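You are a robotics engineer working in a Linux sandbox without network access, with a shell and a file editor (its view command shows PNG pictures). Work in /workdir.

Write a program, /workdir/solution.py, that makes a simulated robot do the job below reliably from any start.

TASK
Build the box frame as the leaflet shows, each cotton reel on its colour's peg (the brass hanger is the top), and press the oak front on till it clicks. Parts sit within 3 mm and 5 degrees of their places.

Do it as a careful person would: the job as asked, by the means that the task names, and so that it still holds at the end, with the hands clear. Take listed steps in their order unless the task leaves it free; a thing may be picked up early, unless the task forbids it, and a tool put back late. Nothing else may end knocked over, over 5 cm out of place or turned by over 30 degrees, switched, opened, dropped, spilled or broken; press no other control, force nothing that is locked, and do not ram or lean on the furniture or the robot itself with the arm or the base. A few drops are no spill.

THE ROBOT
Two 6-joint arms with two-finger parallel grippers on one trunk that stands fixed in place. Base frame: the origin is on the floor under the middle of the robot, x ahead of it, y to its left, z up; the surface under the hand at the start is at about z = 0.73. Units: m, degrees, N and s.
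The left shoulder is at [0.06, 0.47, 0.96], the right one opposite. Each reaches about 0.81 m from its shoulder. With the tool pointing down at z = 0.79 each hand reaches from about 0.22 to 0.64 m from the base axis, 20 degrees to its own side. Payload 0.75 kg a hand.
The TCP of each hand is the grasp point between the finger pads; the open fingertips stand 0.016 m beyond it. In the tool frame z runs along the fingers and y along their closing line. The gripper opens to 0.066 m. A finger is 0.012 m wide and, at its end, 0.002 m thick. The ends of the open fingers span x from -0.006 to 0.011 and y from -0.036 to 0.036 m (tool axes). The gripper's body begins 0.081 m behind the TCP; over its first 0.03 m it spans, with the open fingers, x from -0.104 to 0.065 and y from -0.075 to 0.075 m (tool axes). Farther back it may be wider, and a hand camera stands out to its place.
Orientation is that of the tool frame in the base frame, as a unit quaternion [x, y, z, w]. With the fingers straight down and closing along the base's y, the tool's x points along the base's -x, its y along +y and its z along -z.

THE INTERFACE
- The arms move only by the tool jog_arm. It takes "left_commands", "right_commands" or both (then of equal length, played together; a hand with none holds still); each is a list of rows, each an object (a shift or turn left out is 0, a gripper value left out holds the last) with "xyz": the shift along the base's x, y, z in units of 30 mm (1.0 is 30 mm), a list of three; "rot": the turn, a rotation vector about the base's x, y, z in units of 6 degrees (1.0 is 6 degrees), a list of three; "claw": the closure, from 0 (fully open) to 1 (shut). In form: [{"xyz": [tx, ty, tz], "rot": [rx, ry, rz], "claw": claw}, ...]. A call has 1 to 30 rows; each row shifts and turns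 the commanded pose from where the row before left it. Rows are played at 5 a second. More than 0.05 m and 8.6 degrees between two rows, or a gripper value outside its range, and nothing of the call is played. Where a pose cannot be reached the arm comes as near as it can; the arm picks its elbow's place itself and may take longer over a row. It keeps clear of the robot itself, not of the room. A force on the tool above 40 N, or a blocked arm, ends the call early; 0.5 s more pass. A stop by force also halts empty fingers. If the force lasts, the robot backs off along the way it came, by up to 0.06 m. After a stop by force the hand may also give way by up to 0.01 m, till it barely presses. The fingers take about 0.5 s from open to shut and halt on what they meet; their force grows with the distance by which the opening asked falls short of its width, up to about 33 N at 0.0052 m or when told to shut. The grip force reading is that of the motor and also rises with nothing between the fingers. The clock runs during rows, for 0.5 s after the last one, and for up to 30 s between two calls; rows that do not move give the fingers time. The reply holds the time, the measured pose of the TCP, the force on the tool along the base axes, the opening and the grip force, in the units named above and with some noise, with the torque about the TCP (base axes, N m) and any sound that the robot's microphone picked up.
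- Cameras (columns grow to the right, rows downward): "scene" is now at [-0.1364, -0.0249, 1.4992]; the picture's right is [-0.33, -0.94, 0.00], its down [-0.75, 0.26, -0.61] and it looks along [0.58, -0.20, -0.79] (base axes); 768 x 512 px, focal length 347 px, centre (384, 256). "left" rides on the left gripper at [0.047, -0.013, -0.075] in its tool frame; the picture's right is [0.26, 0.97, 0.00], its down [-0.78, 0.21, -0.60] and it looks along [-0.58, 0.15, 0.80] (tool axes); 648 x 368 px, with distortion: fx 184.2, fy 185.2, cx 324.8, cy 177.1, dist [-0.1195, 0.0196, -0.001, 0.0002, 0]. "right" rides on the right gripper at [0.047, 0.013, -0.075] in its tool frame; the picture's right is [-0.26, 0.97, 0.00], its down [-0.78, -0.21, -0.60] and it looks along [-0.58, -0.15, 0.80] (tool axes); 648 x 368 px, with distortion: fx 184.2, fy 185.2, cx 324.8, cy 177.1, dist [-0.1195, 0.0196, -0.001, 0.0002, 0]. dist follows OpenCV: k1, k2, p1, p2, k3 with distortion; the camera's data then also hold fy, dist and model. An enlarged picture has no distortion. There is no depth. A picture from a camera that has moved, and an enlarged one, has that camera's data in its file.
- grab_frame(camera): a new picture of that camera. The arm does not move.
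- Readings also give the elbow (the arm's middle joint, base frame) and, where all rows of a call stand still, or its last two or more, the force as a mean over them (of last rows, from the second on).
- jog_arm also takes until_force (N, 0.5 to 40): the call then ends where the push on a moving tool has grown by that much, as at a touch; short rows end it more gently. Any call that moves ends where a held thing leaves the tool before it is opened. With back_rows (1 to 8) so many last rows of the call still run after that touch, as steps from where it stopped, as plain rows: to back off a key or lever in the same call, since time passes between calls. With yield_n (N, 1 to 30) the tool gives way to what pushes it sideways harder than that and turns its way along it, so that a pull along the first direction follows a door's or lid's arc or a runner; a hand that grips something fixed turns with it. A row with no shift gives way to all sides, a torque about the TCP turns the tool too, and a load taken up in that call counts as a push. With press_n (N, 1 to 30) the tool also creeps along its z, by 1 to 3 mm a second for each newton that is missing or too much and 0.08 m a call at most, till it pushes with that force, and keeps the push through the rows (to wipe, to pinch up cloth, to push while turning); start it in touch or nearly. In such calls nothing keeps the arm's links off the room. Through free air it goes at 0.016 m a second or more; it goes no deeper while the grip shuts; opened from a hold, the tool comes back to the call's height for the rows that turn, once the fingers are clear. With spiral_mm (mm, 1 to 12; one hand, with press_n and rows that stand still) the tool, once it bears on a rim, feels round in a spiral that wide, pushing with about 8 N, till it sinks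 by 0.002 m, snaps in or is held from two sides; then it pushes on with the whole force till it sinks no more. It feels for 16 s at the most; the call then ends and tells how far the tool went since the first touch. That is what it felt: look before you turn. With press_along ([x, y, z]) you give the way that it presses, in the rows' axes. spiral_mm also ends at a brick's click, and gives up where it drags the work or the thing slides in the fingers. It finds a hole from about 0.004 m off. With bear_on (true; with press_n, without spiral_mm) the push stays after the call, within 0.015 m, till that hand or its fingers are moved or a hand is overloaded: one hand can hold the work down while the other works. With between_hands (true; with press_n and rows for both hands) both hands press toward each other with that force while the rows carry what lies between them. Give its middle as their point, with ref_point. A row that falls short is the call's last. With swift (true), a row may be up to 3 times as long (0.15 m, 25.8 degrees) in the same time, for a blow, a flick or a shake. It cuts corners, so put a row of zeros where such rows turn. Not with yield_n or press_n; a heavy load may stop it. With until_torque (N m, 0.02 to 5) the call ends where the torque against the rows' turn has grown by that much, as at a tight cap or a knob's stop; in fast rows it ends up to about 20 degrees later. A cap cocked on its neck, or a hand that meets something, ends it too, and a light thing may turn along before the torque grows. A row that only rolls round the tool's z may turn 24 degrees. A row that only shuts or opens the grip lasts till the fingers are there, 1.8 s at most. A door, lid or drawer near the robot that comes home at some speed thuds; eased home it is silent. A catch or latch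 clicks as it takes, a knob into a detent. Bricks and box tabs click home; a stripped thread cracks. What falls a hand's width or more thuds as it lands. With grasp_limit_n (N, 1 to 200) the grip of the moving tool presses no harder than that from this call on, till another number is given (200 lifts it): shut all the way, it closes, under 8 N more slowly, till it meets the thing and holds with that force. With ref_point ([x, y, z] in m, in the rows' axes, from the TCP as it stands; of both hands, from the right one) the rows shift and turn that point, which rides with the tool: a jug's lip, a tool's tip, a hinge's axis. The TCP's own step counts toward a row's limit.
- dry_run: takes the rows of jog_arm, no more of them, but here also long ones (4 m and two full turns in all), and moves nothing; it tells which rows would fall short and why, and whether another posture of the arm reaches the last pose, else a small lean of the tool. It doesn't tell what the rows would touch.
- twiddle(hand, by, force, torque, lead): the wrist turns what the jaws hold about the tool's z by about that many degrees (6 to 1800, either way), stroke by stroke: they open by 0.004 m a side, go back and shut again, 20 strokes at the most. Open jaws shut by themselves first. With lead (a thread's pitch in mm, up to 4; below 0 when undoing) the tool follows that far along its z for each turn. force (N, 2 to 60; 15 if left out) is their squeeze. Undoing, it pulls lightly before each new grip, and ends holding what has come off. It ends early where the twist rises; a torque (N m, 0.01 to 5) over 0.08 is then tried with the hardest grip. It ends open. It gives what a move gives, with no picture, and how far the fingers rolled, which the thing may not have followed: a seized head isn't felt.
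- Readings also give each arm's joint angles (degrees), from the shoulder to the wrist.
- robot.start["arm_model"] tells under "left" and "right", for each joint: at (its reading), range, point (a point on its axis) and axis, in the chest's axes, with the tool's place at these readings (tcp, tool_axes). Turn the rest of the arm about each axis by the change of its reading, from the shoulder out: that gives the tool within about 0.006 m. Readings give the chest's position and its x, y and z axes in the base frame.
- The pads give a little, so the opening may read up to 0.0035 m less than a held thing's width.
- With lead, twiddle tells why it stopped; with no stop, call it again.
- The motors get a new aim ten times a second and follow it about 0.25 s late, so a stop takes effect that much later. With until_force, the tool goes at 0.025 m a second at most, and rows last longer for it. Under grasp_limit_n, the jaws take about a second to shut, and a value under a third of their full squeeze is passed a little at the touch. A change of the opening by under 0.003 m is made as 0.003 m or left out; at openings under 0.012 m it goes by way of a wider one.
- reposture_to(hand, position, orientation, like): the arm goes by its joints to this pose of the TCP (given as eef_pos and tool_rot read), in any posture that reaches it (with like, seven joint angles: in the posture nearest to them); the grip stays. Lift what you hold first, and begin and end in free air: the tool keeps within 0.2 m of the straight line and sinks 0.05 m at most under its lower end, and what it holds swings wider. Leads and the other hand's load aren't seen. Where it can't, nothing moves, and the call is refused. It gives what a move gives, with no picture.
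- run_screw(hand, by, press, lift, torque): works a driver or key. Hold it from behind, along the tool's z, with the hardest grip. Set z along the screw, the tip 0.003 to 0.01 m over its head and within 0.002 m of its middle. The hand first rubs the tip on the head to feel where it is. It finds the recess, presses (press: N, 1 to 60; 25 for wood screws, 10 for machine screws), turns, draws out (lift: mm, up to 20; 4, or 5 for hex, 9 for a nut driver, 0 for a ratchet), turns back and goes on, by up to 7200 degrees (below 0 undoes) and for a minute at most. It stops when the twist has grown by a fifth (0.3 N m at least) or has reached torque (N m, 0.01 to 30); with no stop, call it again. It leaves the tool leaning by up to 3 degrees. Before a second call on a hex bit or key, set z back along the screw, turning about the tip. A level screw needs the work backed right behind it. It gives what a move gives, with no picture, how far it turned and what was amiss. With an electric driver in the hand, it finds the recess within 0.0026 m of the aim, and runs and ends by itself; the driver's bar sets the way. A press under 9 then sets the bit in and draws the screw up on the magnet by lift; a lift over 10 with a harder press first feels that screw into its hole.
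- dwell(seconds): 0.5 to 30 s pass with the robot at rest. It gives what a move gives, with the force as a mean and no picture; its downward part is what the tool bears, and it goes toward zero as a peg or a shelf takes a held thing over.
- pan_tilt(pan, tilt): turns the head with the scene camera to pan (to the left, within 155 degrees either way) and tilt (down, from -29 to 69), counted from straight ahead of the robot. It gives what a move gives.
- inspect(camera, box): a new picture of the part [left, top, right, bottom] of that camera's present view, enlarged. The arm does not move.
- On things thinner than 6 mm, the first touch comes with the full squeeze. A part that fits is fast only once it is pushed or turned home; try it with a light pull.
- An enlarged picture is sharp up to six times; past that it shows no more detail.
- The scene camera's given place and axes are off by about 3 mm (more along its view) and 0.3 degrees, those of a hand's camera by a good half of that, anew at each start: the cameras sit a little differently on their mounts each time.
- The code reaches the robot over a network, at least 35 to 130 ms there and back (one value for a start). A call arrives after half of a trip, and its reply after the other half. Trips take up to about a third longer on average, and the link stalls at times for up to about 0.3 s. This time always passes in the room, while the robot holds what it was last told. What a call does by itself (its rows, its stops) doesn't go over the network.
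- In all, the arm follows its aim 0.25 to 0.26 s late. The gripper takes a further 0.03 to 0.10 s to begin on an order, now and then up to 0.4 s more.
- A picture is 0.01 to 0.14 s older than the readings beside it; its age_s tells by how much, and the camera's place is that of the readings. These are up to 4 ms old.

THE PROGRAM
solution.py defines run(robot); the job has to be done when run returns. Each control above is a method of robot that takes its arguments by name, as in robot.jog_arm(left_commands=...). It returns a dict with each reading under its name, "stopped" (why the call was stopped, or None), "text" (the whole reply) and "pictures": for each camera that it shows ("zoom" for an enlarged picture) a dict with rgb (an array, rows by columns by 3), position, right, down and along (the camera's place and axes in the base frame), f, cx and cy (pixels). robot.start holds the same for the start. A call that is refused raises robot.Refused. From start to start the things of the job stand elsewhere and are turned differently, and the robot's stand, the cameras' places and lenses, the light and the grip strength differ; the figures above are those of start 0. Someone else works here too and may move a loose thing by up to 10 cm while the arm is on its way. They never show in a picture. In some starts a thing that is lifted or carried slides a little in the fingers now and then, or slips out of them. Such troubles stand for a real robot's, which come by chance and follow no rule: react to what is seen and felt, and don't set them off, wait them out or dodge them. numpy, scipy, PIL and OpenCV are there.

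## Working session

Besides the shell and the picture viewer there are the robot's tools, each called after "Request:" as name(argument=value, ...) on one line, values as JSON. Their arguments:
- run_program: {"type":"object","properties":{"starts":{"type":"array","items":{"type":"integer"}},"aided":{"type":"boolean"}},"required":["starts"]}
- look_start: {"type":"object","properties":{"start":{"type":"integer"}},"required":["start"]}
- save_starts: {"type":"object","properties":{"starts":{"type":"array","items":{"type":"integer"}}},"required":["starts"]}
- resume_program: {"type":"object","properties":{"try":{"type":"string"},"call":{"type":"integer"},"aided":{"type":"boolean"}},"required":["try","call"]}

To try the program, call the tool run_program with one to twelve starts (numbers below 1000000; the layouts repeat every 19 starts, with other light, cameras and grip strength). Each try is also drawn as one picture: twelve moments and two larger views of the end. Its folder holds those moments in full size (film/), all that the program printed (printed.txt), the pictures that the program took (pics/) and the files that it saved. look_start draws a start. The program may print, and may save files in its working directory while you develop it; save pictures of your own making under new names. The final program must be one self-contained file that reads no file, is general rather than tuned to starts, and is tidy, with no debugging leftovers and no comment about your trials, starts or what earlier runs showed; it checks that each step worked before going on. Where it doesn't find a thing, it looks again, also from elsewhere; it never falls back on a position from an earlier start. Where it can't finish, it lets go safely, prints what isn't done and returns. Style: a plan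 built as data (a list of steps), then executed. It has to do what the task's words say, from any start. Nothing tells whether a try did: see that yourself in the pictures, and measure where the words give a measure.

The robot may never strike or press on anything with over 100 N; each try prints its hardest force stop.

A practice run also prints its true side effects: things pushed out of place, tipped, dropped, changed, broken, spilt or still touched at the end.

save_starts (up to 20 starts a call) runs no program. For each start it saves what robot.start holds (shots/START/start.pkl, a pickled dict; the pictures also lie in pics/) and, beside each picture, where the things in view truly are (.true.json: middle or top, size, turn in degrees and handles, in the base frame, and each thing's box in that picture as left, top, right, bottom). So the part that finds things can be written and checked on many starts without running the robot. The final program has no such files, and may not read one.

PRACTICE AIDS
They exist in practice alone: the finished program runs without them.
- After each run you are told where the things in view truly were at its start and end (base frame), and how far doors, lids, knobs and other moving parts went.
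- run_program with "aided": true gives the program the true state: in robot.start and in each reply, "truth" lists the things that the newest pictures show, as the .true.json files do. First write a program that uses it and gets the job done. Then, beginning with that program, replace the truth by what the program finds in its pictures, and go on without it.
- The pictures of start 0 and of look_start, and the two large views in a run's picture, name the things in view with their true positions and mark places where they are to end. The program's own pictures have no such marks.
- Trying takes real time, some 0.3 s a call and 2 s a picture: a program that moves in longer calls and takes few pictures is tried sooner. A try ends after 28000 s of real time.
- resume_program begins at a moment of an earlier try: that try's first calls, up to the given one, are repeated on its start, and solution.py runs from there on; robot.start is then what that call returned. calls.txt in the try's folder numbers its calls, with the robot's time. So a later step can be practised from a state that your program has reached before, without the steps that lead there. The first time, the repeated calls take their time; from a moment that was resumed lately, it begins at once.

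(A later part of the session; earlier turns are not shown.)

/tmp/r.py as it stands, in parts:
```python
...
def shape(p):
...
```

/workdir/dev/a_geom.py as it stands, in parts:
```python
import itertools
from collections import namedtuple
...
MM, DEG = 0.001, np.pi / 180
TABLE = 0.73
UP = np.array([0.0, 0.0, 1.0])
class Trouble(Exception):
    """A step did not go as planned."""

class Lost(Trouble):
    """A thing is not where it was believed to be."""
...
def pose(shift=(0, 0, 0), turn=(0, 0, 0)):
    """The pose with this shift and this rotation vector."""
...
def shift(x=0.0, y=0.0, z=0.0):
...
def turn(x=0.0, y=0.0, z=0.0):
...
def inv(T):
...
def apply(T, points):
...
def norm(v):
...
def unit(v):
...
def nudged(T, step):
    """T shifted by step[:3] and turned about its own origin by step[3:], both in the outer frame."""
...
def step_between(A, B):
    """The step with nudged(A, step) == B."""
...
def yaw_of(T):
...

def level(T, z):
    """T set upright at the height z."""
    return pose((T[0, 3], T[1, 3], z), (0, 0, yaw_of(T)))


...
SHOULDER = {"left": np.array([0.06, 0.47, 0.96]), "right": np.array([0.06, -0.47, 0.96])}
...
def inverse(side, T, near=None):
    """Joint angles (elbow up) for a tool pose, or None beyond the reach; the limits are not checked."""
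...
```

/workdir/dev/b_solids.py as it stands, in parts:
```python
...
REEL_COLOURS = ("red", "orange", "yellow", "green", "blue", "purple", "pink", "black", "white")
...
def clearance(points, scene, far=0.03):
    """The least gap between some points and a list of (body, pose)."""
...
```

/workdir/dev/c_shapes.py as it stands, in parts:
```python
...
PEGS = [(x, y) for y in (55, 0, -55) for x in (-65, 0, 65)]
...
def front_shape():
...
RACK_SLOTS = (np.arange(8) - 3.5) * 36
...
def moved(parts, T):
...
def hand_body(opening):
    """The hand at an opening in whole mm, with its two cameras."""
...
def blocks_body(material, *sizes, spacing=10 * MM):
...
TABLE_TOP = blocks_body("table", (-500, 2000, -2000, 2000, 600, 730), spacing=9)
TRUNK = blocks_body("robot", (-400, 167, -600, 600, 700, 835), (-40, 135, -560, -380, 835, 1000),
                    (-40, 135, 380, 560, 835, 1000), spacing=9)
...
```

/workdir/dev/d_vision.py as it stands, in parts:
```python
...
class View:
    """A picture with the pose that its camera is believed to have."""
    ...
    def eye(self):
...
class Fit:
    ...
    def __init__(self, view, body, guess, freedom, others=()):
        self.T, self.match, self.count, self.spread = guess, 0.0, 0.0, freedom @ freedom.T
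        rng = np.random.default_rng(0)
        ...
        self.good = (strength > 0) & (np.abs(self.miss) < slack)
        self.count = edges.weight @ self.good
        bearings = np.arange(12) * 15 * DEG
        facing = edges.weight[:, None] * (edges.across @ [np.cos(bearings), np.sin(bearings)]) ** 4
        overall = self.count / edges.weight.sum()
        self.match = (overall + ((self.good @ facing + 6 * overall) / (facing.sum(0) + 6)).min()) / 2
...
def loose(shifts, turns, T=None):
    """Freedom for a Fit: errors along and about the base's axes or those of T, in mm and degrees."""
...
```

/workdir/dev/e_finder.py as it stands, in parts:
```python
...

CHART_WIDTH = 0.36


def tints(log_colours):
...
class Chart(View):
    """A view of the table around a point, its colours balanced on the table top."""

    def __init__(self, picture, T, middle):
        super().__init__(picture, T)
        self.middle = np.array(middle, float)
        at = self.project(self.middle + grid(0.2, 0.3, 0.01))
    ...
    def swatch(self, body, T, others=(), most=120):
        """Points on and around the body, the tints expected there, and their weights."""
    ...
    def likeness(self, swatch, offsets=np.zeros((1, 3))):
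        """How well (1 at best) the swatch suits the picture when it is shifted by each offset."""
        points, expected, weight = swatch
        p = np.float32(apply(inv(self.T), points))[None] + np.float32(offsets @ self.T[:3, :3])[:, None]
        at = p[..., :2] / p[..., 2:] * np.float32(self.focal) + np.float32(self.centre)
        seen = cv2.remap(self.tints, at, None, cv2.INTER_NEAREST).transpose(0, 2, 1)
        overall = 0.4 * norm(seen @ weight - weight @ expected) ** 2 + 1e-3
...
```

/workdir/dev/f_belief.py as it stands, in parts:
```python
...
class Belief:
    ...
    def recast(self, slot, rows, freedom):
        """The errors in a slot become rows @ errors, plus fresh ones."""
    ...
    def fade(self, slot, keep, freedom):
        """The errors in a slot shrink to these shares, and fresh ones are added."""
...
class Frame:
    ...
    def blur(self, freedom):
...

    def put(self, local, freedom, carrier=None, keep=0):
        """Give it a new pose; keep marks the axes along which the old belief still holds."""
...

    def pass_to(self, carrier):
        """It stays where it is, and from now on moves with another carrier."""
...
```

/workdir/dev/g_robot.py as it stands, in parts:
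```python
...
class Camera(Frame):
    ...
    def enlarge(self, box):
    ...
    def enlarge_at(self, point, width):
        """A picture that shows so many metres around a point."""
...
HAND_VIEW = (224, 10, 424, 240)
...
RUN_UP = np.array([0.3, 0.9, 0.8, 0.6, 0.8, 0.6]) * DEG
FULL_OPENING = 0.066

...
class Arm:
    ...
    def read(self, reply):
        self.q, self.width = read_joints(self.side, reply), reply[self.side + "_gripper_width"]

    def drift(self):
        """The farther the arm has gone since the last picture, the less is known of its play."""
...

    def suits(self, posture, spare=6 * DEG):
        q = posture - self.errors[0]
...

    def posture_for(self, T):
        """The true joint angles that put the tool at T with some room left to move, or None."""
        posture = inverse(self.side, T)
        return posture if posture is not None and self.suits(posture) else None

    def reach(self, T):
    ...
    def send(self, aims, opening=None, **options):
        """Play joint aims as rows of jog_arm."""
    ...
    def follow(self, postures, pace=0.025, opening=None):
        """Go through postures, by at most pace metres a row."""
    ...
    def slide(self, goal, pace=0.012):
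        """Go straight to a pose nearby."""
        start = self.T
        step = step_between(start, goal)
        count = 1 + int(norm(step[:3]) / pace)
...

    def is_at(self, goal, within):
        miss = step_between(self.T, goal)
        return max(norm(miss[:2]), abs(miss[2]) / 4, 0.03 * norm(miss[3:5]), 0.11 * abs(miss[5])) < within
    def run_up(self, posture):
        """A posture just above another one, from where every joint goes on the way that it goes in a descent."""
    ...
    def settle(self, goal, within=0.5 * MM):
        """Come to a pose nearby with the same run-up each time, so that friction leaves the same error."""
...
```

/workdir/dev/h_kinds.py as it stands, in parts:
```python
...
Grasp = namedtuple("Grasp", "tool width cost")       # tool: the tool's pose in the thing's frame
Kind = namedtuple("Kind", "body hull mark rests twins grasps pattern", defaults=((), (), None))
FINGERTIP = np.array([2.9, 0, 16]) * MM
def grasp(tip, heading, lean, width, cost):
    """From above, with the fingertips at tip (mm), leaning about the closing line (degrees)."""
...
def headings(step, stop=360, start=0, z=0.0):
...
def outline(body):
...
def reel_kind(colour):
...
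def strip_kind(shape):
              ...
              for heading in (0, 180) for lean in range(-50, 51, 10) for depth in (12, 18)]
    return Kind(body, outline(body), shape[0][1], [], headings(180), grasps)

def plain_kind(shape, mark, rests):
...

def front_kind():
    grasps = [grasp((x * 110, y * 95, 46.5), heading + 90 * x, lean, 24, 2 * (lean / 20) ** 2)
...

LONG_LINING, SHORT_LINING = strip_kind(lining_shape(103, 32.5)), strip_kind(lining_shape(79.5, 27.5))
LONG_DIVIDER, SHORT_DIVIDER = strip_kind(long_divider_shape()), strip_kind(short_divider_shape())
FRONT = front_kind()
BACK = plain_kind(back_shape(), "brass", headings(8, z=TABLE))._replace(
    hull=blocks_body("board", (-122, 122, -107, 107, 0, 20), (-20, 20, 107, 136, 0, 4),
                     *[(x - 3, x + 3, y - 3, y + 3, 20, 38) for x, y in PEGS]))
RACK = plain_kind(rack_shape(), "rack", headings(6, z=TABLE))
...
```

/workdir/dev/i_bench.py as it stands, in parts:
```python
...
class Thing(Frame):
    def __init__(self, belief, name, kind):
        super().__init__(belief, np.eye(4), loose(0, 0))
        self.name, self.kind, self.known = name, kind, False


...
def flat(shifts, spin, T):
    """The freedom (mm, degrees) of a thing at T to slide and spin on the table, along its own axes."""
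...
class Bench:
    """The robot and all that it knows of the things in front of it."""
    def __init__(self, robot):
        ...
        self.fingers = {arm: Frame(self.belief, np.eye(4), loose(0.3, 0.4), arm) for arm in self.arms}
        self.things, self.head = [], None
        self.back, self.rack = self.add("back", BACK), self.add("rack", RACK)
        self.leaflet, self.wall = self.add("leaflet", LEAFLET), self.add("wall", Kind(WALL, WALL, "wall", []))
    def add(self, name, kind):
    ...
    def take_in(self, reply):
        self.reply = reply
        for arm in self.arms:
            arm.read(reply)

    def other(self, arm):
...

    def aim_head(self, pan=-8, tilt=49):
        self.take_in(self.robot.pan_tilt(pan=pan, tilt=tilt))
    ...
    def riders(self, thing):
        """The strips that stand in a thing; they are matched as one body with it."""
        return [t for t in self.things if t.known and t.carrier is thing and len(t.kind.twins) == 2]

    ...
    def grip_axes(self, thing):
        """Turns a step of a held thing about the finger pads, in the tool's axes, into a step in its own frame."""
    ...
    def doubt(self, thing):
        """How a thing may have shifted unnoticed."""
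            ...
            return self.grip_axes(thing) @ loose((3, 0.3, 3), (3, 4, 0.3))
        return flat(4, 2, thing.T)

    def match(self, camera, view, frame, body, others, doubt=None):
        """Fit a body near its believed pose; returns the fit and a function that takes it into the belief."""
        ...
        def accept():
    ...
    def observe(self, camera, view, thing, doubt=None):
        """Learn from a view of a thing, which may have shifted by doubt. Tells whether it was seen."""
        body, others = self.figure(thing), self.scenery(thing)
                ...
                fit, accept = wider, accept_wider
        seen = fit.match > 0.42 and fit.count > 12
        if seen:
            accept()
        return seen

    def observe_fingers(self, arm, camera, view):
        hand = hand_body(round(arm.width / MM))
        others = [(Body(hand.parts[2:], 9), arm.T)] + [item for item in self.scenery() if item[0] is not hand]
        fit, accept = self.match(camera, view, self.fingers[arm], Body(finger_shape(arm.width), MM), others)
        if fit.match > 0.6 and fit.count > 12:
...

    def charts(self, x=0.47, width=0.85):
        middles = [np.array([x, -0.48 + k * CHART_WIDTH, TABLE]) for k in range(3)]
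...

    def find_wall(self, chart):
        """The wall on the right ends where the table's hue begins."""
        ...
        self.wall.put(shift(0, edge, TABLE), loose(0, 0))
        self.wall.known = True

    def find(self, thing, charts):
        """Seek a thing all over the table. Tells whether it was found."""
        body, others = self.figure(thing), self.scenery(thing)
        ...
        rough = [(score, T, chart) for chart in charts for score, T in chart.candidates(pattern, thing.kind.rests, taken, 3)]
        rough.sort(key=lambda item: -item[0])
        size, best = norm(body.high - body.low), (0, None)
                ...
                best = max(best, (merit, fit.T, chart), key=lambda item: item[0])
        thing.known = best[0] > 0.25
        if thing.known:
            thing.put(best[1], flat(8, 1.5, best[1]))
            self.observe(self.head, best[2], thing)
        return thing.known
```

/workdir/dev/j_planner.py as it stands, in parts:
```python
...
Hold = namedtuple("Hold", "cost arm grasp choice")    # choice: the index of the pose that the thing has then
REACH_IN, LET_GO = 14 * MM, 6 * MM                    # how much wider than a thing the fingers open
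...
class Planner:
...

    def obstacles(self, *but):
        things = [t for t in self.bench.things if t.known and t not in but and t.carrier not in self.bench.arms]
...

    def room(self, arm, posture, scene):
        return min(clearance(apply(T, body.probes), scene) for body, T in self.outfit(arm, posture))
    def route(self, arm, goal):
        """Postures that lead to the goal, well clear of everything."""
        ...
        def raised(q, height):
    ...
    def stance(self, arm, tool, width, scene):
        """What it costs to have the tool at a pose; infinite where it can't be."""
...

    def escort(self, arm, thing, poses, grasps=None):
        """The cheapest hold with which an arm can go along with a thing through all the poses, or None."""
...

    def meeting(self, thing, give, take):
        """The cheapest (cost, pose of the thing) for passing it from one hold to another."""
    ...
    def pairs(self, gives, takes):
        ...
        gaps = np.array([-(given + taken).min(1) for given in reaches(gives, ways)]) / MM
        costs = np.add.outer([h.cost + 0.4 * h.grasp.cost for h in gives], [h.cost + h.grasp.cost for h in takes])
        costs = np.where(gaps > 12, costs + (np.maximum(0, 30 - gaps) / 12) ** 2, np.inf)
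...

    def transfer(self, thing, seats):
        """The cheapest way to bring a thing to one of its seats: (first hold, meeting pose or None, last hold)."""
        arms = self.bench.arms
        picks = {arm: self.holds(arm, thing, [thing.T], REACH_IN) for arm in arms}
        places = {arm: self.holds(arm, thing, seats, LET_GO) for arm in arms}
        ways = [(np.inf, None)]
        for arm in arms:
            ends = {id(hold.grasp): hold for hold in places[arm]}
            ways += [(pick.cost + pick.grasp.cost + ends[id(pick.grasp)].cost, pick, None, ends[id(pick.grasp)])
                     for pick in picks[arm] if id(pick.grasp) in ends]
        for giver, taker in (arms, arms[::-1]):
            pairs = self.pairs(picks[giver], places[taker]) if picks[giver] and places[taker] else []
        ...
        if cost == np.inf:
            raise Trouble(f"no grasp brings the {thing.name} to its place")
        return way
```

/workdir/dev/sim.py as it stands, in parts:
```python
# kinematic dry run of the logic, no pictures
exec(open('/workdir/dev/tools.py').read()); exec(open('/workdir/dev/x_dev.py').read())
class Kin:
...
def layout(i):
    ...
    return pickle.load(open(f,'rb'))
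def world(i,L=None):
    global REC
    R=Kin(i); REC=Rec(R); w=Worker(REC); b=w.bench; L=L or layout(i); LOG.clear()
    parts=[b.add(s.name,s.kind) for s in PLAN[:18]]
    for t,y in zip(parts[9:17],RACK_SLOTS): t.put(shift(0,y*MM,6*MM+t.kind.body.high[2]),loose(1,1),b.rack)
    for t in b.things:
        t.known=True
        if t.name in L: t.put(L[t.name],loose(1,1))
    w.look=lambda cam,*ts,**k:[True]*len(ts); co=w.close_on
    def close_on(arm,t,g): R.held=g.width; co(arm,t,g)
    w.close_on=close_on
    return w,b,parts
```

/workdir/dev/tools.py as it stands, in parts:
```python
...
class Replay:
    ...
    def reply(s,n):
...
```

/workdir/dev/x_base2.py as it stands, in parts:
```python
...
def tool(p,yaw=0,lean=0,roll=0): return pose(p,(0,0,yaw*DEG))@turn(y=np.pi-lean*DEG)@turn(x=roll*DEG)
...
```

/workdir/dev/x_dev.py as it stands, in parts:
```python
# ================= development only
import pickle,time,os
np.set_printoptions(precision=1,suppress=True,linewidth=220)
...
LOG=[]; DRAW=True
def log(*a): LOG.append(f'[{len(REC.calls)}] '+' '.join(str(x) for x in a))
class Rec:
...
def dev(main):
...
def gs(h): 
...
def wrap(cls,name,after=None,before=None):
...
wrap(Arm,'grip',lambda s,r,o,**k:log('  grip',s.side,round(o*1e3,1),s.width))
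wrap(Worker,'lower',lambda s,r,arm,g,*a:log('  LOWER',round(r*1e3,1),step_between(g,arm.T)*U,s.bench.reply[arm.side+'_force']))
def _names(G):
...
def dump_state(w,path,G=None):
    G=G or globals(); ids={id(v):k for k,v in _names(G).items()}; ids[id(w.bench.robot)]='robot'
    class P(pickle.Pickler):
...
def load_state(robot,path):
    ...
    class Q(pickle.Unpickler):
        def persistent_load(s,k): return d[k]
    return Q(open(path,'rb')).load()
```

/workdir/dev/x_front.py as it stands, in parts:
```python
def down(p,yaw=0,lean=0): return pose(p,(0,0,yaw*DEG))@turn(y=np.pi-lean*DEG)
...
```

```bash
cd /workdir && cp -r dev /tmp/dev_bak1 && cat > dev/ed.py <<'E'
def sub(f,a,b,n=1):
    f='/workdir/dev/'+f; s=open(f).read(); assert a in s,(f,a); open(f,'w').write(s.replace(a,b,n))
def cut(f,a,z,b):
    """replace from a up to (not including) z; z None = end"""
    f='/workdir/dev/'+f; s=open(f).read(); i=s.index(a); j=len(s) if z is None else s.index(z,i+1); open(f,'w').write(s[:i]+b+s[j:])
E
python3 - <<'E'
exec(open('/workdir/dev/ed.py').read())
sub('a_geom.py','''def level(T, z):
    """T set upright at the height z."""
    return pose((T[0, 3], T[1, 3], z), (0, 0, yaw_of(T)))
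''','''def on_table(x, y, yaw):
    return pose((x, y, TABLE), (0, 0, yaw))


def between(*poses, pitch=0.02):
    """Poses in short steps along straight lines from each pose to the next."""
    path = [poses[0]]
    for A, B in zip(poses, poses[1:]):
        step = step_between(A, B)
        count = 1 + int((norm(step[:3]) + 0.12 * norm(step[3:])) / pitch)
        path += [nudged(A, step * (k + 1) / count) for k in range(count)]
    return path
''')
cut('g_robot.py','''        start = self.T
        step = step_between(start, goal)''','\n    def is_at','''        self.follow([self.reach(T) for T in between(self.T, goal, pitch=pace)[1:]], pace)
''')
sub('d_vision.py','self.T, self.match, self.count, self.spread = guess, 0.0, 0.0, freedom @ freedom.T','self.T, self.spread = guess, freedom @ freedom.T\n        self.match = self.count = self.expected = 0.0')
sub('d_vision.py','self.count = edges.weight @ self.good','self.count, self.expected = edges.weight @ self.good, edges.weight.sum()')
sub('d_vision.py','overall = self.count / edges.weight.sum()','overall = self.count / self.expected')
sub('h_kinds.py','''    return Kind(body, outline(body), shape[0][1], [], headings(180), grasps)''','''    return Kind(body, outline(body), shape[0][1], headings(5, 180, z=TABLE + top * MM), headings(180), grasps)''')
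cut('h_kinds.py','def front_kind','LONG_LINING,','''def rim_grasps(half_x, half_y, z, width):
    """Across the middle of each side of a frame."""
    return [grasp((x * half_x, y * half_y, z), heading + 90 * x, lean, width, 2 * (lean / 20) ** 2)
            for x, y in ((0, -1), (0, 1), (-1, 0), (1, 0)) for heading in (0, 180) for lean in range(-40, 41, 10)]


''')
sub('h_kinds.py','FRONT = front_kind()','''FRONT = plain_kind(front_shape(), "oak", headings(8, 180, z=TABLE))._replace(
    twins=headings(180), grasps=rim_grasps(110, 95, 46.5, 24))''')
sub('h_kinds.py','''    hull=blocks_body("board", (-122, 122, -107, 107, 0, 20), (-20, 20, 107, 136, 0, 4),
''','''    grasps=rim_grasps(105.5, 90.5, 11, 4.6),
    hull=blocks_body("board", (-122, 122, -107, 107, 0, 20), (-20, 20, 107, 136, 0, 4),
''')
sub('h_kinds.py','''defaults=((), (), None))''','''defaults=([np.eye(4)], [], None))''')
# bench
sub('i_bench.py','''        self.things, self.head = [], None
''','''        self.things, self.head, self.clicked = [], None, False
''')
sub('i_bench.py','''        self.reply = reply
''','''        self.reply = reply
        self.clicked |= any(sound in str(reply.get("heard")) for sound in ("snap", "click"))
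''')
sub('i_bench.py','''    def aim_head(''','''    def named(self, name):
        return next((thing for thing in self.things if thing.name == name), None)

    def load(self, carrier):
        return [thing for thing in self.things if thing.known and thing.carrier is carrier]

    def aim_head(''')
sub('i_bench.py','''[t for t in self.things if t.known and t.carrier is thing and len(t.kind.twins) == 2]''','''[t for t in self.load(thing) if len(t.kind.twins) == 2]''')
sub('i_bench.py','''        return flat(4, 2, thing.T)
''','''        rest = thing.kind.rests[0]
        if thing.carrier is self.rack or abs(thing.T[2, 3] - rest[2, 3]) < 2 * MM:
            return flat(4, 2, thing.T)
        return loose((2, 2, 4), 0.4 / norm(thing.kind.body.high - thing.kind.body.low), inv(thing.T))
''')
sub('i_bench.py','''Tells whether it was seen."""''','''Tells whether it was seen (None: hidden)."""''')
sub('i_bench.py','''        seen = fit.match > 0.42 and fit.count > 12
        if seen:
            accept()
        return seen
''','''        if fit.match > 0.42 and fit.count > 12:
            accept()
            return True
        return False if fit.expected > 20 and fit.match < 0.35 else None
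''')
cut('i_bench.py','    def charts(','    def find_wall','''    def chart(self, camera, x, y, width=0.85):
        middle = np.array([x, y, TABLE])
        return Chart(camera.enlarge_at(middle, width), camera, middle)

''')
sub('i_bench.py','''    def find(self, thing, charts):
        """Seek a thing all over the table. Tells whether it was found."""''','''    def find(self, thing, charts, hints=()):
        """Seek a thing all over the table, and at the poses given as hints."""''')
sub('i_bench.py','''        rough.sort(''','''        for T in hints:
            chart = min(charts, key=lambda chart: norm(chart.middle - T[:3, 3]))
            rough.append((chart.likeness(chart.swatch(pattern, T, others, 600))[0], T, chart))
        rough.sort(''')
sub('i_bench.py','''            self.observe(self.head, best[2], thing)
        return thing.known
''','''            self.observe(best[2].camera, best[2], thing, self.doubt(thing))
''')
sub('e_finder.py','''    def __init__(self, picture, T, middle):
        super().__init__(picture, T)
        self.middle = np.array(middle, float)''','''    def __init__(self, picture, camera, middle):
        super().__init__(picture, camera.T)
        self.camera, self.middle = camera, middle''')
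sub('e_finder.py','CHART_WIDTH = 0.36\n','CHART_WIDTH = 0.36\nCHART_MIDDLES = (-0.48, -0.12, 0.24)\n')
sub('e_finder.py','''        points, expected, weight = swatch
''','''        points, expected, weight = swatch
        if not len(points):
            return np.zeros(len(offsets))
''')
# planner
cut('j_planner.py','    def obstacles(','    def room(','''    def clutter(self, *but):
        """All that stands on the table."""
        things = [t for t in self.bench.things if t.known and t not in but and t.carrier not in self.bench.arms]
        return [(t.kind.hull, t.T) for t in things]

    def obstacles(self, *but):
        return self.clutter(*but) + [(TABLE_TOP, np.eye(4)), (TRUNK, np.eye(4))]

    def outfit(self, arm, posture=None):
        """The hand, the forearm and what the hand holds."""
        bodies = arm.bodies(posture)[:2]
        return bodies + [(t.kind.hull, bodies[0][1] @ t.local) for t in self.bench.load(arm)]

''')
cut('j_planner.py','    def escort(','    def meeting(','''    def escort(self, arm, thing, poses, grasps):
        """The cheapest hold with which an arm can take a thing and go along with it through all the poses."""
        scenes = [self.obstacles(thing)] + [self.obstacles(thing, *self.bench.load(thing))] * len(poses)
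        best = Hold(np.inf, arm, None, 0)
        for g in sorted(grasps, key=lambda g: g.cost):
            cost = g.cost
            for T, scene in zip([thing.T, *poses[::-1]], scenes):
                if cost < best.cost:
                    cost = max(cost, g.cost + self.stance(arm, T @ g.tool, g.width + REACH_IN, scene))
            best = Hold(cost, arm, g, 0) if cost < best.cost else best
        return best

    def haul(self, thing, goals, grasps):
        """A hold, and a free path along which it slides a thing over the table to one of the goals."""
        scene, rng, ways = self.clutter(thing, *self.bench.load(thing)), np.random.default_rng(0), []

        def gap(T):
            return clearance(apply(T, thing.kind.hull.probes) + 3 * MM * UP, scene)

        margin = min(12 * MM, gap(thing.T) - MM)
        goals = [goal for goal in goals if gap(goal) > margin]
        for attempt, goal in itertools.product(range(600), goals):
            step = step_between(thing.T, goal)
            swerve = rng.normal(size=6) * [1, 1, 0, 0, 0, 0] * min(attempt, 50) * MM
            stops = [nudged(thing.T, step * share + swerve) for share in np.sort(rng.random((2, 6)), 0) if attempt]
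            path = between(thing.T, *stops, goal)
            if all(gap(T) > margin for T in rng.permutation(path)):
                holds = [self.escort(arm, thing, path, grasps) for arm in self.bench.arms]
                ways += [(hold.cost + len(path) / 5, hold, path) for hold in holds if hold.grasp]
            if ways and attempt > 10 * min(way[1].cost for way in ways) and goal is goals[-1] or len(ways) > 20:
                break
        if not ways:
            raise Trouble(f"there is no room to slide the {thing.name}")
        return min(ways, key=lambda way: way[0])[1:]

''')
cut('j_planner.py','    def transfer(','        ways = [(np.inf','''    def transfer(self, thing, seats):
        """The cheapest way to bring a thing to one of the seats: (first hold, meeting pose or None, last hold)."""
        arms, picks, places = self.bench.arms, {}, {}
        for arm in arms:
            if thing.carrier is arm:
                picks[arm] = [Hold(0, arm, Grasp(inv(thing.local), arm.width, 0), 0)]
                places[arm] = self.holds(arm, thing, seats, LET_GO, [picks[arm][0].grasp])
            else:
                picks[arm] = [] if thing.carrier in arms else self.holds(arm, thing, [thing.T], REACH_IN)
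                places[arm] = self.holds(arm, thing, seats, LET_GO)
''')
sub('j_planner.py','''raise Trouble(f"no grasp brings''','''raise Awkward(f"no grasp brings''')
sub('a_geom.py','''class Lost(''','''class Awkward(Trouble):
    """A thing lies, or is held, so that it cannot be brought where it should go."""


class Lost(''')
sub('j_planner.py','h.cost + 0.4 * h.grasp.cost','h.cost + 0.7 * h.grasp.cost')
E
cat > dev/k_worker.py <<'E'


# ---------------------------------------------------------------- looking and handling

def pointing_down(point, heading=0.0, tilt=0.0):
    return pose(point, (0, 0, heading)) @ turn(x=tilt) @ turn(y=np.pi)


# An idle hand waits where its camera sees the work from the side.
REST = {"left": pointing_down((0.4, 0.3, 1.02), tilt=-38 * DEG), "right": pointing_down((0.4, -0.4, 1.02), tilt=38 * DEG)}


def misfit(thing, T):
    """How far the worst corner of a thing is from where a pose would have it; a reel's spin doesn't count."""
    corners = thing.kind.hull.corners * ([0, 0, 1] if len(thing.kind.twins) > 2 else 1)
    return norm(apply(thing.T, corners) - apply(T, corners)).max()


class Handler:
    """The skills that the steps of the job are made of."""

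    def __init__(self, robot):
        self.bench = Bench(robot)
        self.planner = Planner(self.bench)

    def travel(self, arm, T, opening=None):
        end = arm.reach(T)
        start = arm.run_up(end)
        arm.follow([*self.planner.route(arm, start), *np.linspace(start, end, 3)], opening=opening)

    def is_resting(self, arm):
        return arm.is_at(REST[arm.side], 0.03)

    def rest(self, *arms):
        for arm in arms:
            if not self.is_resting(arm):
                self.travel(arm, REST[arm.side])

    def view(self, camera, middle, width):
        for arm in self.bench.arms:
            arm.drift()
        close = norm(camera.T[:3, 3] - middle) < 0.33
        return View(camera.enlarge(HAND_VIEW) if close else camera.enlarge_at(middle, width))

    def look(self, camera, *things, fingers=False):
        """Take a picture and learn from it; tells for each thing whether it was seen about where it should be."""
        bench = self.bench
        corners = np.vstack([apply(thing.T, thing.kind.hull.corners) for thing in things])
        middle = (corners.min(0) + corners.max(0)) / 2
        view = self.view(camera, middle, 2 * norm(corners - middle).max() + 0.1)
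        if fingers:
            bench.observe_fingers(camera.carrier, view)
        return [bench.observe(camera, view, thing, bench.doubt(thing)) for thing in things]

    def look_round(self, arm, *things):
        """Look from the head, the idle hand and the working one; tells for each thing whether any of them saw it."""
        cameras = (self.bench.head, self.bench.other(arm).camera, arm.camera)
        return [any(seen) for seen in zip(*[self.look(camera, *things) for camera in cameras])]

    def glance(self, point):
        """Make sure that none of the loose things around a point has been moved."""
        bench = self.bench
        view = self.view(bench.head, point, 0.65)
        for thing in bench.load(None):
            if thing.watched and clearance(point[None], [(thing.kind.hull, thing.T)], 0.2) < 0.16:
                if bench.observe(bench.head, view, thing, bench.doubt(thing)) is False:
                    raise Lost(thing)

    def outlooks(self):
        """Charts of the table: from the head, from the head with the hands elsewhere, and from the hands."""
        bench = self.bench
        self.rest(*bench.arms)
        yield [bench.chart(bench.head, 0.47, y) for y in CHART_MIDDLES]
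        for arm, y in zip((bench.right, bench.right, bench.left), CHART_MIDDLES):
            self.rest(bench.other(arm))
            self.travel(arm, pointing_down((0.33, y, 1.06)) @ turn(y=10 * DEG))
            arm.drift()
            yield [bench.chart(bench.head, 0.42, middle) for middle in CHART_MIDDLES if middle != y]
            yield [bench.chart(arm.camera, 0.42, y, 0.7)]

    def seek(self, things, hints=()):
        for charts in self.outlooks():
            for thing in things:
                if not thing.known:
                    self.bench.find(thing, charts, hints)
            if all(thing.known for thing in things):
                return
        raise Lost(next(thing for thing in things if not thing.known))

    def approach(self, arm, thing, g):
        """Bring the open fingers round a thing: from above, or along the fingers if the other hand holds it."""
        bench = self.bench
        held = thing.carrier in bench.arms
        holder = [thing.carrier] if thing.carrier and not held else []

        def goal(distance):
            return thing.T @ g.tool @ shift(z=-distance) if held else shift(z=distance) @ thing.T @ g.tool

        self.travel(arm, goal(0.05), g.width + REACH_IN)
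        if not held:
            self.glance(goal(0)[:3, 3])
        for within in (2 * MM, 1.2 * MM):
            seen = self.look(arm.camera, *holder, thing, fingers=True)
            if not seen[-1]:
                from_afar, = self.look(bench.head, thing)
                if not (held or from_afar or from_afar is None and seen[0]):
                    raise Lost(thing if seen[0] else [*holder, thing][0])
            arm.settle(goal(0.025), within)
        arm.slide(goal(0), 0.006)
        if not arm.is_at(goal(0), 1.5 * MM) or arm.T[2, 3] > goal(1.5 * MM)[2, 3]:
            arm.slide(goal(0), 0.003)

    def seize(self, arm, thing, g):
        self.approach(arm, thing, g)
        arm.grip(0)
        if not max(g.width - 4.5 * MM, EMPTY) < arm.width < g.width + 3 * MM:
            raise Trouble(f"the fingers missed the {thing.name}") if thing.carrier in self.bench.arms else Lost(thing)

    def take(self, arm, thing, g):
        """Seize a thing. It then rides in this hand, centred and squared by the fingers."""
        self.seize(arm, thing, g)
        thing.pass_to(arm)
        local = thing.local
        if len(thing.kind.twins) > 2:
            across = unit(np.cross(local[:3, 2], np.cross([0, 1, 0], local[:3, 2])))
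        else:
            across = local[:3, :3] @ g.tool[:3, 1]
        tip = shift(*FINGERTIP - 6 * MM * UP)
        local = tip @ pose(turn=np.cross(across, [0, 1, 0])) @ inv(tip) @ local
        thing.local = shift(y=-local[1, 3]) @ local
        axes = self.bench.grip_axes(thing)
        rows = np.zeros((6, len(self.bench.belief.spread)))
        rows[:, thing.slot] = axes @ np.diag([1, 0, 1, 0, 1, 0]) @ np.linalg.inv(axes)
        self.bench.belief.recast(thing.slot, rows, axes @ loose((0.7, 0.25, 0.7), (1.5, 1.0, 0.3)))

    def hand_over(self, thing, T, hold):
        giver = thing.carrier
        self.rest(hold.arm)
        self.travel(giver, T @ inv(thing.local))
        self.look_round(giver, thing)
        if misfit(thing, T) > 12 * MM:
            giver.slide(T @ inv(thing.local))
            self.look_round(giver, thing)
        self.take(hold.arm, thing, hold.grasp)
        giver.grip(giver.width + 20 * MM)
        giver.slide(giver.T @ shift(z=-0.05))
        self.rest(giver)

    def fetch(self, thing, goals):
        """Get a thing into a hand that can bring it to one of the goals; returns which goal that is."""
        first, meeting, last = self.planner.transfer(thing, goals)
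        if thing.carrier is not first.arm:
            self.rest(self.bench.other(first.arm))
            self.take(first.arm, thing, first.grasp)
            first.arm.slide(shift(z=0.055) @ first.arm.T, 0.007)
        if meeting is not None:
            self.hand_over(thing, meeting, last)
        return last.choice

    def lower(self, arm, goal):
        """Go straight down to a pose in short steps. Returns the height that is left when something stops it."""
        lag = 0
        while True:
            gap = arm.T[2, 3] - goal[2, 3]
            if gap < -0.5 * MM or lag > (2 * MM if gap < 0.8 * MM else 7 * MM):
                return gap
            step = min(9 * MM - lag, gap + 3 * MM)
            arm.slide(shift(z=-step) @ arm.T, 3 * MM)
            lag = max(0, lag + step - (gap - arm.T[2, 3] + goal[2, 3]) - 0.3 * MM)

    def let_go(self, arm, thing):
        """Open as wide as there is room for, and rise."""
        scene = self.planner.obstacles(thing)

        def room(spare):
            return min(spare / 2, clearance(apply(arm.T, hand_body(round((arm.width + spare) / MM)).probes), scene) + MM)

        thing.pass_to(None)
        arm.grip(max(arm.width + max(np.arange(6, 21, 2) * MM, key=room), 12.5 * MM))
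        arm.slide(shift(z=0.06) @ arm.T, 0.007)

    def set_down(self, thing):
        """Stand a thing on a free spot of the table."""
        spots = self.planner.spots(thing)
        spot = spots[self.fetch(thing, spots)]
        arm = thing.carrier
        self.travel(arm, shift(z=0.04) @ spot @ inv(thing.local))
        self.look_round(arm, thing)
        arm.slide(shift(z=0.015) @ spot @ inv(thing.local))
        self.lower(arm, shift(z=-3 * MM) @ spot @ inv(thing.local))
        self.let_go(arm, thing)
        thing.put(spot, flat(5, 2, spot))

    def insert(self, thing, seat, entry):
        """Put a held thing into its seat on the back; entry is the height over the seat where it first fits in."""
        back, arm = self.bench.back, thing.carrier

        def goal(height):
            return back.T @ shift(z=height) @ seat @ inv(thing.local)

        self.travel(arm, goal(max(entry + 0.02, 0.045)))
        if not self.look_round(arm, back, thing)[0]:
            raise Lost(back)
        for _ in range(4):
            arm.settle(goal(entry + 5 * MM), 2 * MM)
            self.look_round(arm, back, thing)
            arm.settle(goal(entry + 4 * MM))
            left = self.lower(arm, goal(0))
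            back.blur(flat(1, 0.4, back.T))
            if left < 2.5 * MM:
                return self.let_go(arm, thing)
            arm.slide(shift(z=0.02) @ arm.T, 0.007)
            thing.blur(self.bench.doubt(thing) / 3)
        raise Trouble(f"the {thing.name} does not go in")

    def confirm(self, arm, thing, seat):
        """See that a thing sits in its seat; from then on it counts as a part of the back."""
        back = self.bench.back
        thing.put(seat, loose(0.6, 0.5), back)
        thing.pass_to(None)
        if not self.look_round(arm, back, thing)[1]:
            raise Lost(thing)
        if misfit(thing, back.T @ seat) > 3 * MM:
            raise Trouble(f"the {thing.name} sits badly")
        thing.put(seat, loose(0.4, 0.3), back)

    def tow(self, thing, hold, path, *landmarks):
        """Lead a seized thing, which still bears on what is under it, along a path and see where it has got to."""
        arm, tip = hold.arm, shift(*FINGERTIP)
        meant = hold.grasp.tool @ tip
        grip = nudged(meant, step_between(meant, inv(thing.T) @ arm.T @ tip) * [1, 1, 0, 0, 0, 1]) @ inv(tip)
        try:
            arm.follow([arm.reach(T @ grip) for T in path], 0.008)
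        finally:
            lag, T = min((((arm.T - T @ grip)[:3, 3], T) for T in [thing.T, *path]), key=lambda item: norm(item[0]))
            thing.local = shift(*lag[:2]) @ T
            thing.blur(self.bench.doubt(thing) * 0.6)
        for camera in (self.bench.head, self.bench.other(arm).camera):
            self.look(camera, *landmarks, thing)

    def shove(self, thing, goals, grasps):
        """Slide a thing over the table to one of the goals."""
        for _ in range(4):
            if min(misfit(thing, goal) for goal in goals) < 10 * MM:
                return
            hold, path = self.planner.haul(thing, goals, grasps)
            self.rest(self.bench.other(hold.arm))
            self.seize(hold.arm, thing, hold.grasp)
            for first in range(1, len(path), 4):
                self.tow(thing, hold, path[first:first + 4])
            if misfit(thing, path[-1]) > 4 * MM:
                self.tow(thing, hold, path[-1:])
            self.let_go(hold.arm, thing)
            if not self.look(self.bench.head, thing)[0]:
                raise Lost(thing)
        raise Trouble(f"the {thing.name} does not slide where it should")
E
cat > dev/l_builder.py <<'E'


# ---------------------------------------------------------------- the steps of the job

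BOARD_TOP, STRIP_TOP, DRAW_HEIGHT = 10 * MM, 53 * MM, 63 * MM
COVERING_PLACE = (0.42, -0.165)
RIM_SPOTS = [(110, y) for y in (-95, -48, 0, 48)] + [(x, 95) for x in (110, 55, 0, -55)]
ATTEMPTS = 8


class Ramp:
    """The poses of the front while it is drawn onto the box from the right, its leading edge raised.

    Its rim gives the fingers too little hold to carry it level, so its trailing edge stays down.
    """

    def __init__(self, back):
        self.axes = max(headings(90), key=lambda A: (back.T @ A)[1, 0])
        self.length = 2 * np.abs(self.axes[:3, 0]) @ FRONT.body.high

    def at(self, way, height):
        """In the back's frame, with this way still to go and the leading edge at this height."""
        rise = np.clip(BOARD_TOP - way * height / self.length, 0, min(BOARD_TOP, height))
        slope = np.arcsin((height - rise) / self.length)
        return self.axes @ pose((-self.length / 2 - way, 0, rise), (0, -slope, 0)) @ shift(self.length / 2) @ inv(self.axes)

    def progress(self, T):
        """The way and the height of a pose in the back's frame."""
        trailing, leading = apply(inv(self.axes) @ T @ self.axes, [[-self.length / 2, 0, 0], [self.length / 2, 0, 0]])
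        return -self.length / 2 - trailing[0], leading[2]

    def rests(self):
        """How the front may come to lie if it is let go on its way."""
        return [self.at(way, height) for way in np.arange(0, self.length, 8 * MM) for height in (14 * MM, STRIP_TOP)
                if height == STRIP_TOP or not 10 * MM < way < self.length - 25 * MM]


class Builder(Handler):
    def __init__(self, robot, plan):
        super().__init__(robot)
        self.troubles = (Trouble, robot.Refused)
        self.parts = [self.bench.add(step.name, step.kind) for step in plan if step.kind]

    def carry_out(self, step):
        """Do a step; after a mishap, put things right and take it up again."""
        trouble = None
        for _ in range(ATTEMPTS):
            try:
                if trouble:
                    self.recover(trouble)
                step.action(self, self.bench.named(step.name), step)
                break
            except self.troubles as error:
                trouble = error
        else:
            raise trouble
        for thing in [self.bench.back, self.bench.rack, *self.parts]:
            thing.watched = True

    def free_hands(self):
        """Note what has slipped out of the hands, and take them off the work."""
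        bench = self.bench
        for arm in sorted(bench.arms, key=lambda arm: len(bench.load(arm))):
            for thing in bench.load(arm):
                arm.grip(0)
                if arm.width < EMPTY:
                    thing.pass_to(None)
                    thing.known = False
            if not self.is_resting(arm):
                if not bench.load(arm):
                    arm.grip(arm.width + 10 * MM)
                low = arm.T[2, 3] < TABLE + 0.14 or bench.load(arm)
                clear = shift(z=0.06) @ arm.T if low else arm.T @ shift(z=-0.05)
                if arm.posture_for(clear, 0) is not None:
                    arm.slide(clear, 0.007)
                self.rest(arm)

    def recover(self, trouble):
        bench = self.bench
        self.free_hands()
        if isinstance(trouble, Lost):
            trouble.thing.known = trouble.thing.watched = False
        for thing in [bench.back, bench.rack, *self.parts]:
            if thing.placed and not thing.known:
                on_box = [bench.back.T @ T for T in Ramp(bench.back).rests()] if thing.kind is FRONT else []
                self.seek([thing], [thing.T, *on_box])

    def give_up(self):
        """Put down whatever is held, and take the hands away."""
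        for _ in range(3):
            with contextlib.suppress(*self.troubles):
                self.free_hands()
                for arm in self.bench.arms:
                    for thing in self.bench.load(arm):
                        self.set_down(thing)
                return self.rest(*self.bench.arms)

    def survey(self, *_):
        bench = self.bench
        self.rest(*bench.arms)
        bench.aim_head()
        bench.find_wall(bench.chart(bench.head, 0.47, CHART_MIDDLES[0]))
        strips = [part for part in self.parts if any(part.kind is kind for kind in STRIPS)]
        for strip, y in zip(strips, RACK_SLOTS):
            strip.put(shift(0, y * MM, 6 * MM + strip.kind.body.high[2]), loose((2, 0.4, 0.2), (0.5, 0.1, 0.3)), bench.rack)
        self.seek([bench.back, bench.rack, *self.parts[::-1]])
        self.rest(*bench.arms)
        bench.find(bench.leaflet, [bench.chart(bench.head, 0.75, y, 1.3) for y in CHART_MIDDLES])

    def gauge(self, *_):
        """Learn each arm's errors by looking at a big thing from a few sides."""
        bench = self.bench
        for arm, thing in ((bench.left, bench.rack), (bench.right, bench.back)):
            self.rest(bench.other(arm))
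            toward = (thing.T[:3, 3] - SHOULDER[arm.side]) * [1, 1, 0]
            point = thing.T[:3, 3] - unit(toward) * max(0.04, norm(toward) - 0.5) + 0.15 * UP
            for turned in (0, -60, 60):
                self.travel(arm, pointing_down(point, np.arctan2(toward[1], toward[0]) + turned * DEG))
                if self.look(bench.head, thing) == [False]:
                    raise Lost(thing)
                self.look(arm.camera, thing, fingers=True)

    def fit(self, thing, step):
        seats = [step.seat @ twin for twin in thing.kind.twins]
        try:
            seat = seats[self.fetch(thing, [self.bench.back.T @ seat for seat in seats])]
        except Awkward:
            self.set_down(thing)
            raise
        arm = thing.carrier
        self.insert(thing, seat, step.entry)
        self.confirm(arm, thing, seat)

    def pull_in(self, back, _):
        """Slide the back by its rim to where both hands reach all over it."""
        x, y = back.T[:2, 3]
        if x > 0.43 or not -0.2 < y < 0:
            goals = [on_table(0.41, np.clip(y, -0.16, -0.04) + aside, yaw_of(back.T)) for aside in np.linspace(-0.06, 0.06, 7)]
            self.shove(back, goals, back.kind.grasps)

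    def line_up(self, front, _):
        """Slide the front, then the box, until they lie side by side where the right hand works best."""
        back = self.bench.back
        ramp, place = Ramp(back), on_table(*COVERING_PLACE, yaw_of(back.T))
        self.shove(front, [place @ ramp.at(ramp.length + 0.045, 0) @ twin for twin in FRONT.twins], FRONT.grasps)
        handles = [g._replace(tool=part.local @ g.tool) for part in self.bench.load(back) if part.kind is SHORT_DIVIDER
                   for g in part.kind.grasps if g.cost < 1]
        self.shove(back, [place], handles)

    def draw_on(self, front, _):
        """Draw the front over the box in short strokes, since it creeps out of the fingers, and lower it."""
        back, arm = self.bench.back, self.bench.right
        ramp, self.bench.clicked = Ramp(back), False
        self.rest(self.bench.left)
        if front.T[:3, 0] @ back.T[:3, 0] < 0:
            front.put(front.T @ turn(z=np.pi), self.bench.doubt(front))
        handles = [g for g in FRONT.grasps if g.tool[:3, 3] @ ramp.axes[:3, 0] > 0.07]

        def tow(*stops):
            self.tow(front, hold, between(*[back.T @ ramp.at(*stop) for stop in stops]), back)

        for _ in range(8):
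            for thing, seen in zip((back, front), self.look_round(arm, back, front)):
                if not seen:
                    raise Lost(thing)
            way, height = ramp.progress(inv(back.T) @ front.T)
            if misfit(front, back.T @ shift(z=BOARD_TOP + 2.5 * MM)) < 4.5 * MM:
                return
            stops = ((way, DRAW_HEIGHT), (0, DRAW_HEIGHT), (0, BOARD_TOP))
            hold = self.planner.escort(arm, front, [back.T @ ramp.at(*stop) for stop in stops], handles)
            if not hold.grasp:
                raise Trouble(f"the hand cannot draw the {front.name} all the way")
            self.seize(arm, front, hold.grasp)
            if way > ramp.length + 0.036:
                way = ramp.length + 0.033
                tow((way, 0))
            tow((way, max(height, 0)), (way, DRAW_HEIGHT))
            end = max(way - 0.09, 0.065) if way > 0.08 else -2 * MM
            if end < 0 and misfit(front, back.T @ ramp.at(way, DRAW_HEIGHT)) > 1.5 * MM:
                tow((way - 4 * MM, DRAW_HEIGHT))
            tow(((way + end) / 2, DRAW_HEIGHT))
            tow((end, DRAW_HEIGHT))
            for height in [STRIP_TOP] if end > 0 else [40 * MM, 25 * MM, BOARD_TOP]:
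                tow((max(end, -MM), height))
            self.let_go(arm, front)
        raise Trouble(f"the {front.name} does not drop over the rim of the back")

    def press(self, front, _):
        """Press on opposite spots of the oak rim with both hands, harder and harder, till it clicks."""
        bench = self.bench

        def hold(arm, x, y):
            tips = [grasp((x, y, 54), heading, lean, 0, (lean / 12) ** 2)
                    for heading in range(0, 360, 15) for lean in range(-40, 41, 8)]
            return [*self.planner.holds(arm, front, [front.T], 0, tips), Hold(np.inf, arm, tips[0], 0)][0]

        holds = min(([hold(arm, x, y), hold(bench.other(arm), -x, -y)] for x, y in RIM_SPOTS for arm in bench.arms),
                    key=lambda pair: sum(h.cost + h.grasp.cost for h in pair))
        goals = {}
        for _, arm, g, _ in sorted(holds, key=lambda h: h.arm is bench.left):
            self.travel(arm, shift(z=0.03) @ front.T @ g.tool, 0)
            for height in (12 * MM, 4 * MM):
                self.look(arm.camera, front)
                arm.settle(shift(z=height) @ front.T @ g.tool, 1.5 * MM)
            goals[arm] = front.T @ g.tool
        unloaded = {arm: (arm.aim, arm.push) for arm in bench.arms}
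        for _ in range(30):
            arm = min(bench.arms, key=lambda arm: arm.push - unloaded[arm][1])
            if bench.clicked or arm.push - unloaded[arm][1] > 20:
                break
            arm.slide(shift(z=arm.T[2, 3] - goals[arm][2, 3] - 3 * MM) @ goals[arm], 2 * MM)
        for arm in bench.arms:
            arm.send(np.linspace(arm.aim, unloaded[arm][0], 5))
        for arm in bench.arms:
            arm.slide(shift(z=0.05) @ arm.T)
        if not bench.clicked:
            self.draw_on(front, None)
            raise Trouble(f"the {front.name} does not click")

    def check(self, front, step):
        self.rest(*self.bench.arms)
        self.confirm(self.bench.right, front, step.seat)
E
python3 - <<'E'
exec(open('/workdir/dev/ed.py').read())
sub('a_geom.py','import itertools','import contextlib\nimport itertools')
sub('g_robot.py','FULL_OPENING = 0.066','FULL_OPENING, EMPTY = 66 * MM, 1.5 * MM')
sub('g_robot.py','''reply[self.side + "_gripper_width"]
''','''reply[self.side + "_gripper_width"]
        self.push = reply[self.side + "_force"][2]
''')
sub('g_robot.py','def posture_for(self, T):','def posture_for(self, T, spare=6 * DEG):')
sub('g_robot.py','self.suits(posture) else None','self.suits(posture, spare) else None')
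sub('g_robot.py','def suits(self, posture, spare=6 * DEG)','def suits(self, posture, spare)')
sub('g_robot.py','''        posture = inverse(self.side, T)
        if posture is None or not self.suits(posture, -2 * DEG):''','''        posture = self.posture_for(T, -2 * DEG)
        if posture is None:''')
sub('i_bench.py','''        self.name, self.kind, self.known = name, kind, False
''','''        self.name, self.kind = name, kind
        self.placed = self.known = self.watched = False

    def put(self, local, freedom, carrier=None):
        super().put(local, freedom, carrier)
        self.placed = self.known = True
''')
cut('f_belief.py','    def put(','    def pass_to','''    def put(self, local, freedom, carrier=None):
        self.local, self.carrier = local, carrier
        self.belief.fade(self.slot, 0, freedom)

''')
sub('i_bench.py','''        thing.known = best[0] > 0.25
        if thing.known:''','''        if best[0] > (0.1 if thing is self.leaflet else 0.25):''')
sub('i_bench.py','''        self.wall.known = True
''','')
sub('i_bench.py','def observe_fingers(self, arm, camera, view)','def observe_fingers(self, arm, view)')
sub('i_bench.py','self.match(camera, view, self.fingers[arm]','self.match(arm.camera, view, self.fingers[arm]')
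sub('h_kinds.py','FRONT = plain','STRIPS = (LONG_LINING, SHORT_LINING, LONG_DIVIDER, SHORT_DIVIDER)\nFRONT = plain')
sub('j_planner.py','    def escort(','''    def spots(self, thing):
        """Poses in which a thing stands free on the table, near the middle."""
        scene, rest = self.clutter(thing), thing.kind.rests[0]
        poses = [shift(x, y) @ rest @ heading for y in sorted(np.arange(-0.5, 0.51, 0.05), key=abs)
                 for x in (0.38, 0.45, 0.52) for heading in headings(30)]
        return [T for T in poses if clearance(apply(T, thing.kind.hull.probes), scene) > 0.025][:100]

    def escort(''')
E
cat > dev/m_plan.py <<'E'


# ---------------------------------------------------------------- the plan, as the leaflet has it

Step = namedtuple("Step", "action name kind seat entry", defaults=(None, None, None))


def seat_at(x, y, z, heading=0):
    """A place in the back's frame (mm, degrees)."""
    return pose(np.array([x, y, z]) * MM, (0, 0, heading * DEG))


PLAN = [
    Step(Builder.survey, "table"),
    Step(Builder.gauge, "arms"),
    *[Step(Builder.fit, f"{colour} reel", reel_kind(colour), seat_at(x, y, 34), 18 * MM)
      for colour, (x, y) in zip(REEL_COLOURS, PEGS)],
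    Step(Builder.pull_in, "back"),
    Step(Builder.fit, "top lining", LONG_LINING, seat_at(0, 84, 31), 10 * MM),
    Step(Builder.fit, "bottom lining", LONG_LINING, seat_at(0, -84, 31), 10 * MM),
    Step(Builder.fit, "left lining", SHORT_LINING, seat_at(-99, 0, 31, 90), 42 * MM),
    Step(Builder.fit, "right lining", SHORT_LINING, seat_at(99, 0, 31, 90), 42 * MM),
    Step(Builder.fit, "upper long divider", LONG_DIVIDER, seat_at(0, 27.5, 36), 32 * MM),
    Step(Builder.fit, "lower long divider", LONG_DIVIDER, seat_at(0, -27.5, 36), 32 * MM),
    Step(Builder.fit, "left short divider", SHORT_DIVIDER, seat_at(-32.5, 0, 36, 90), 32 * MM),
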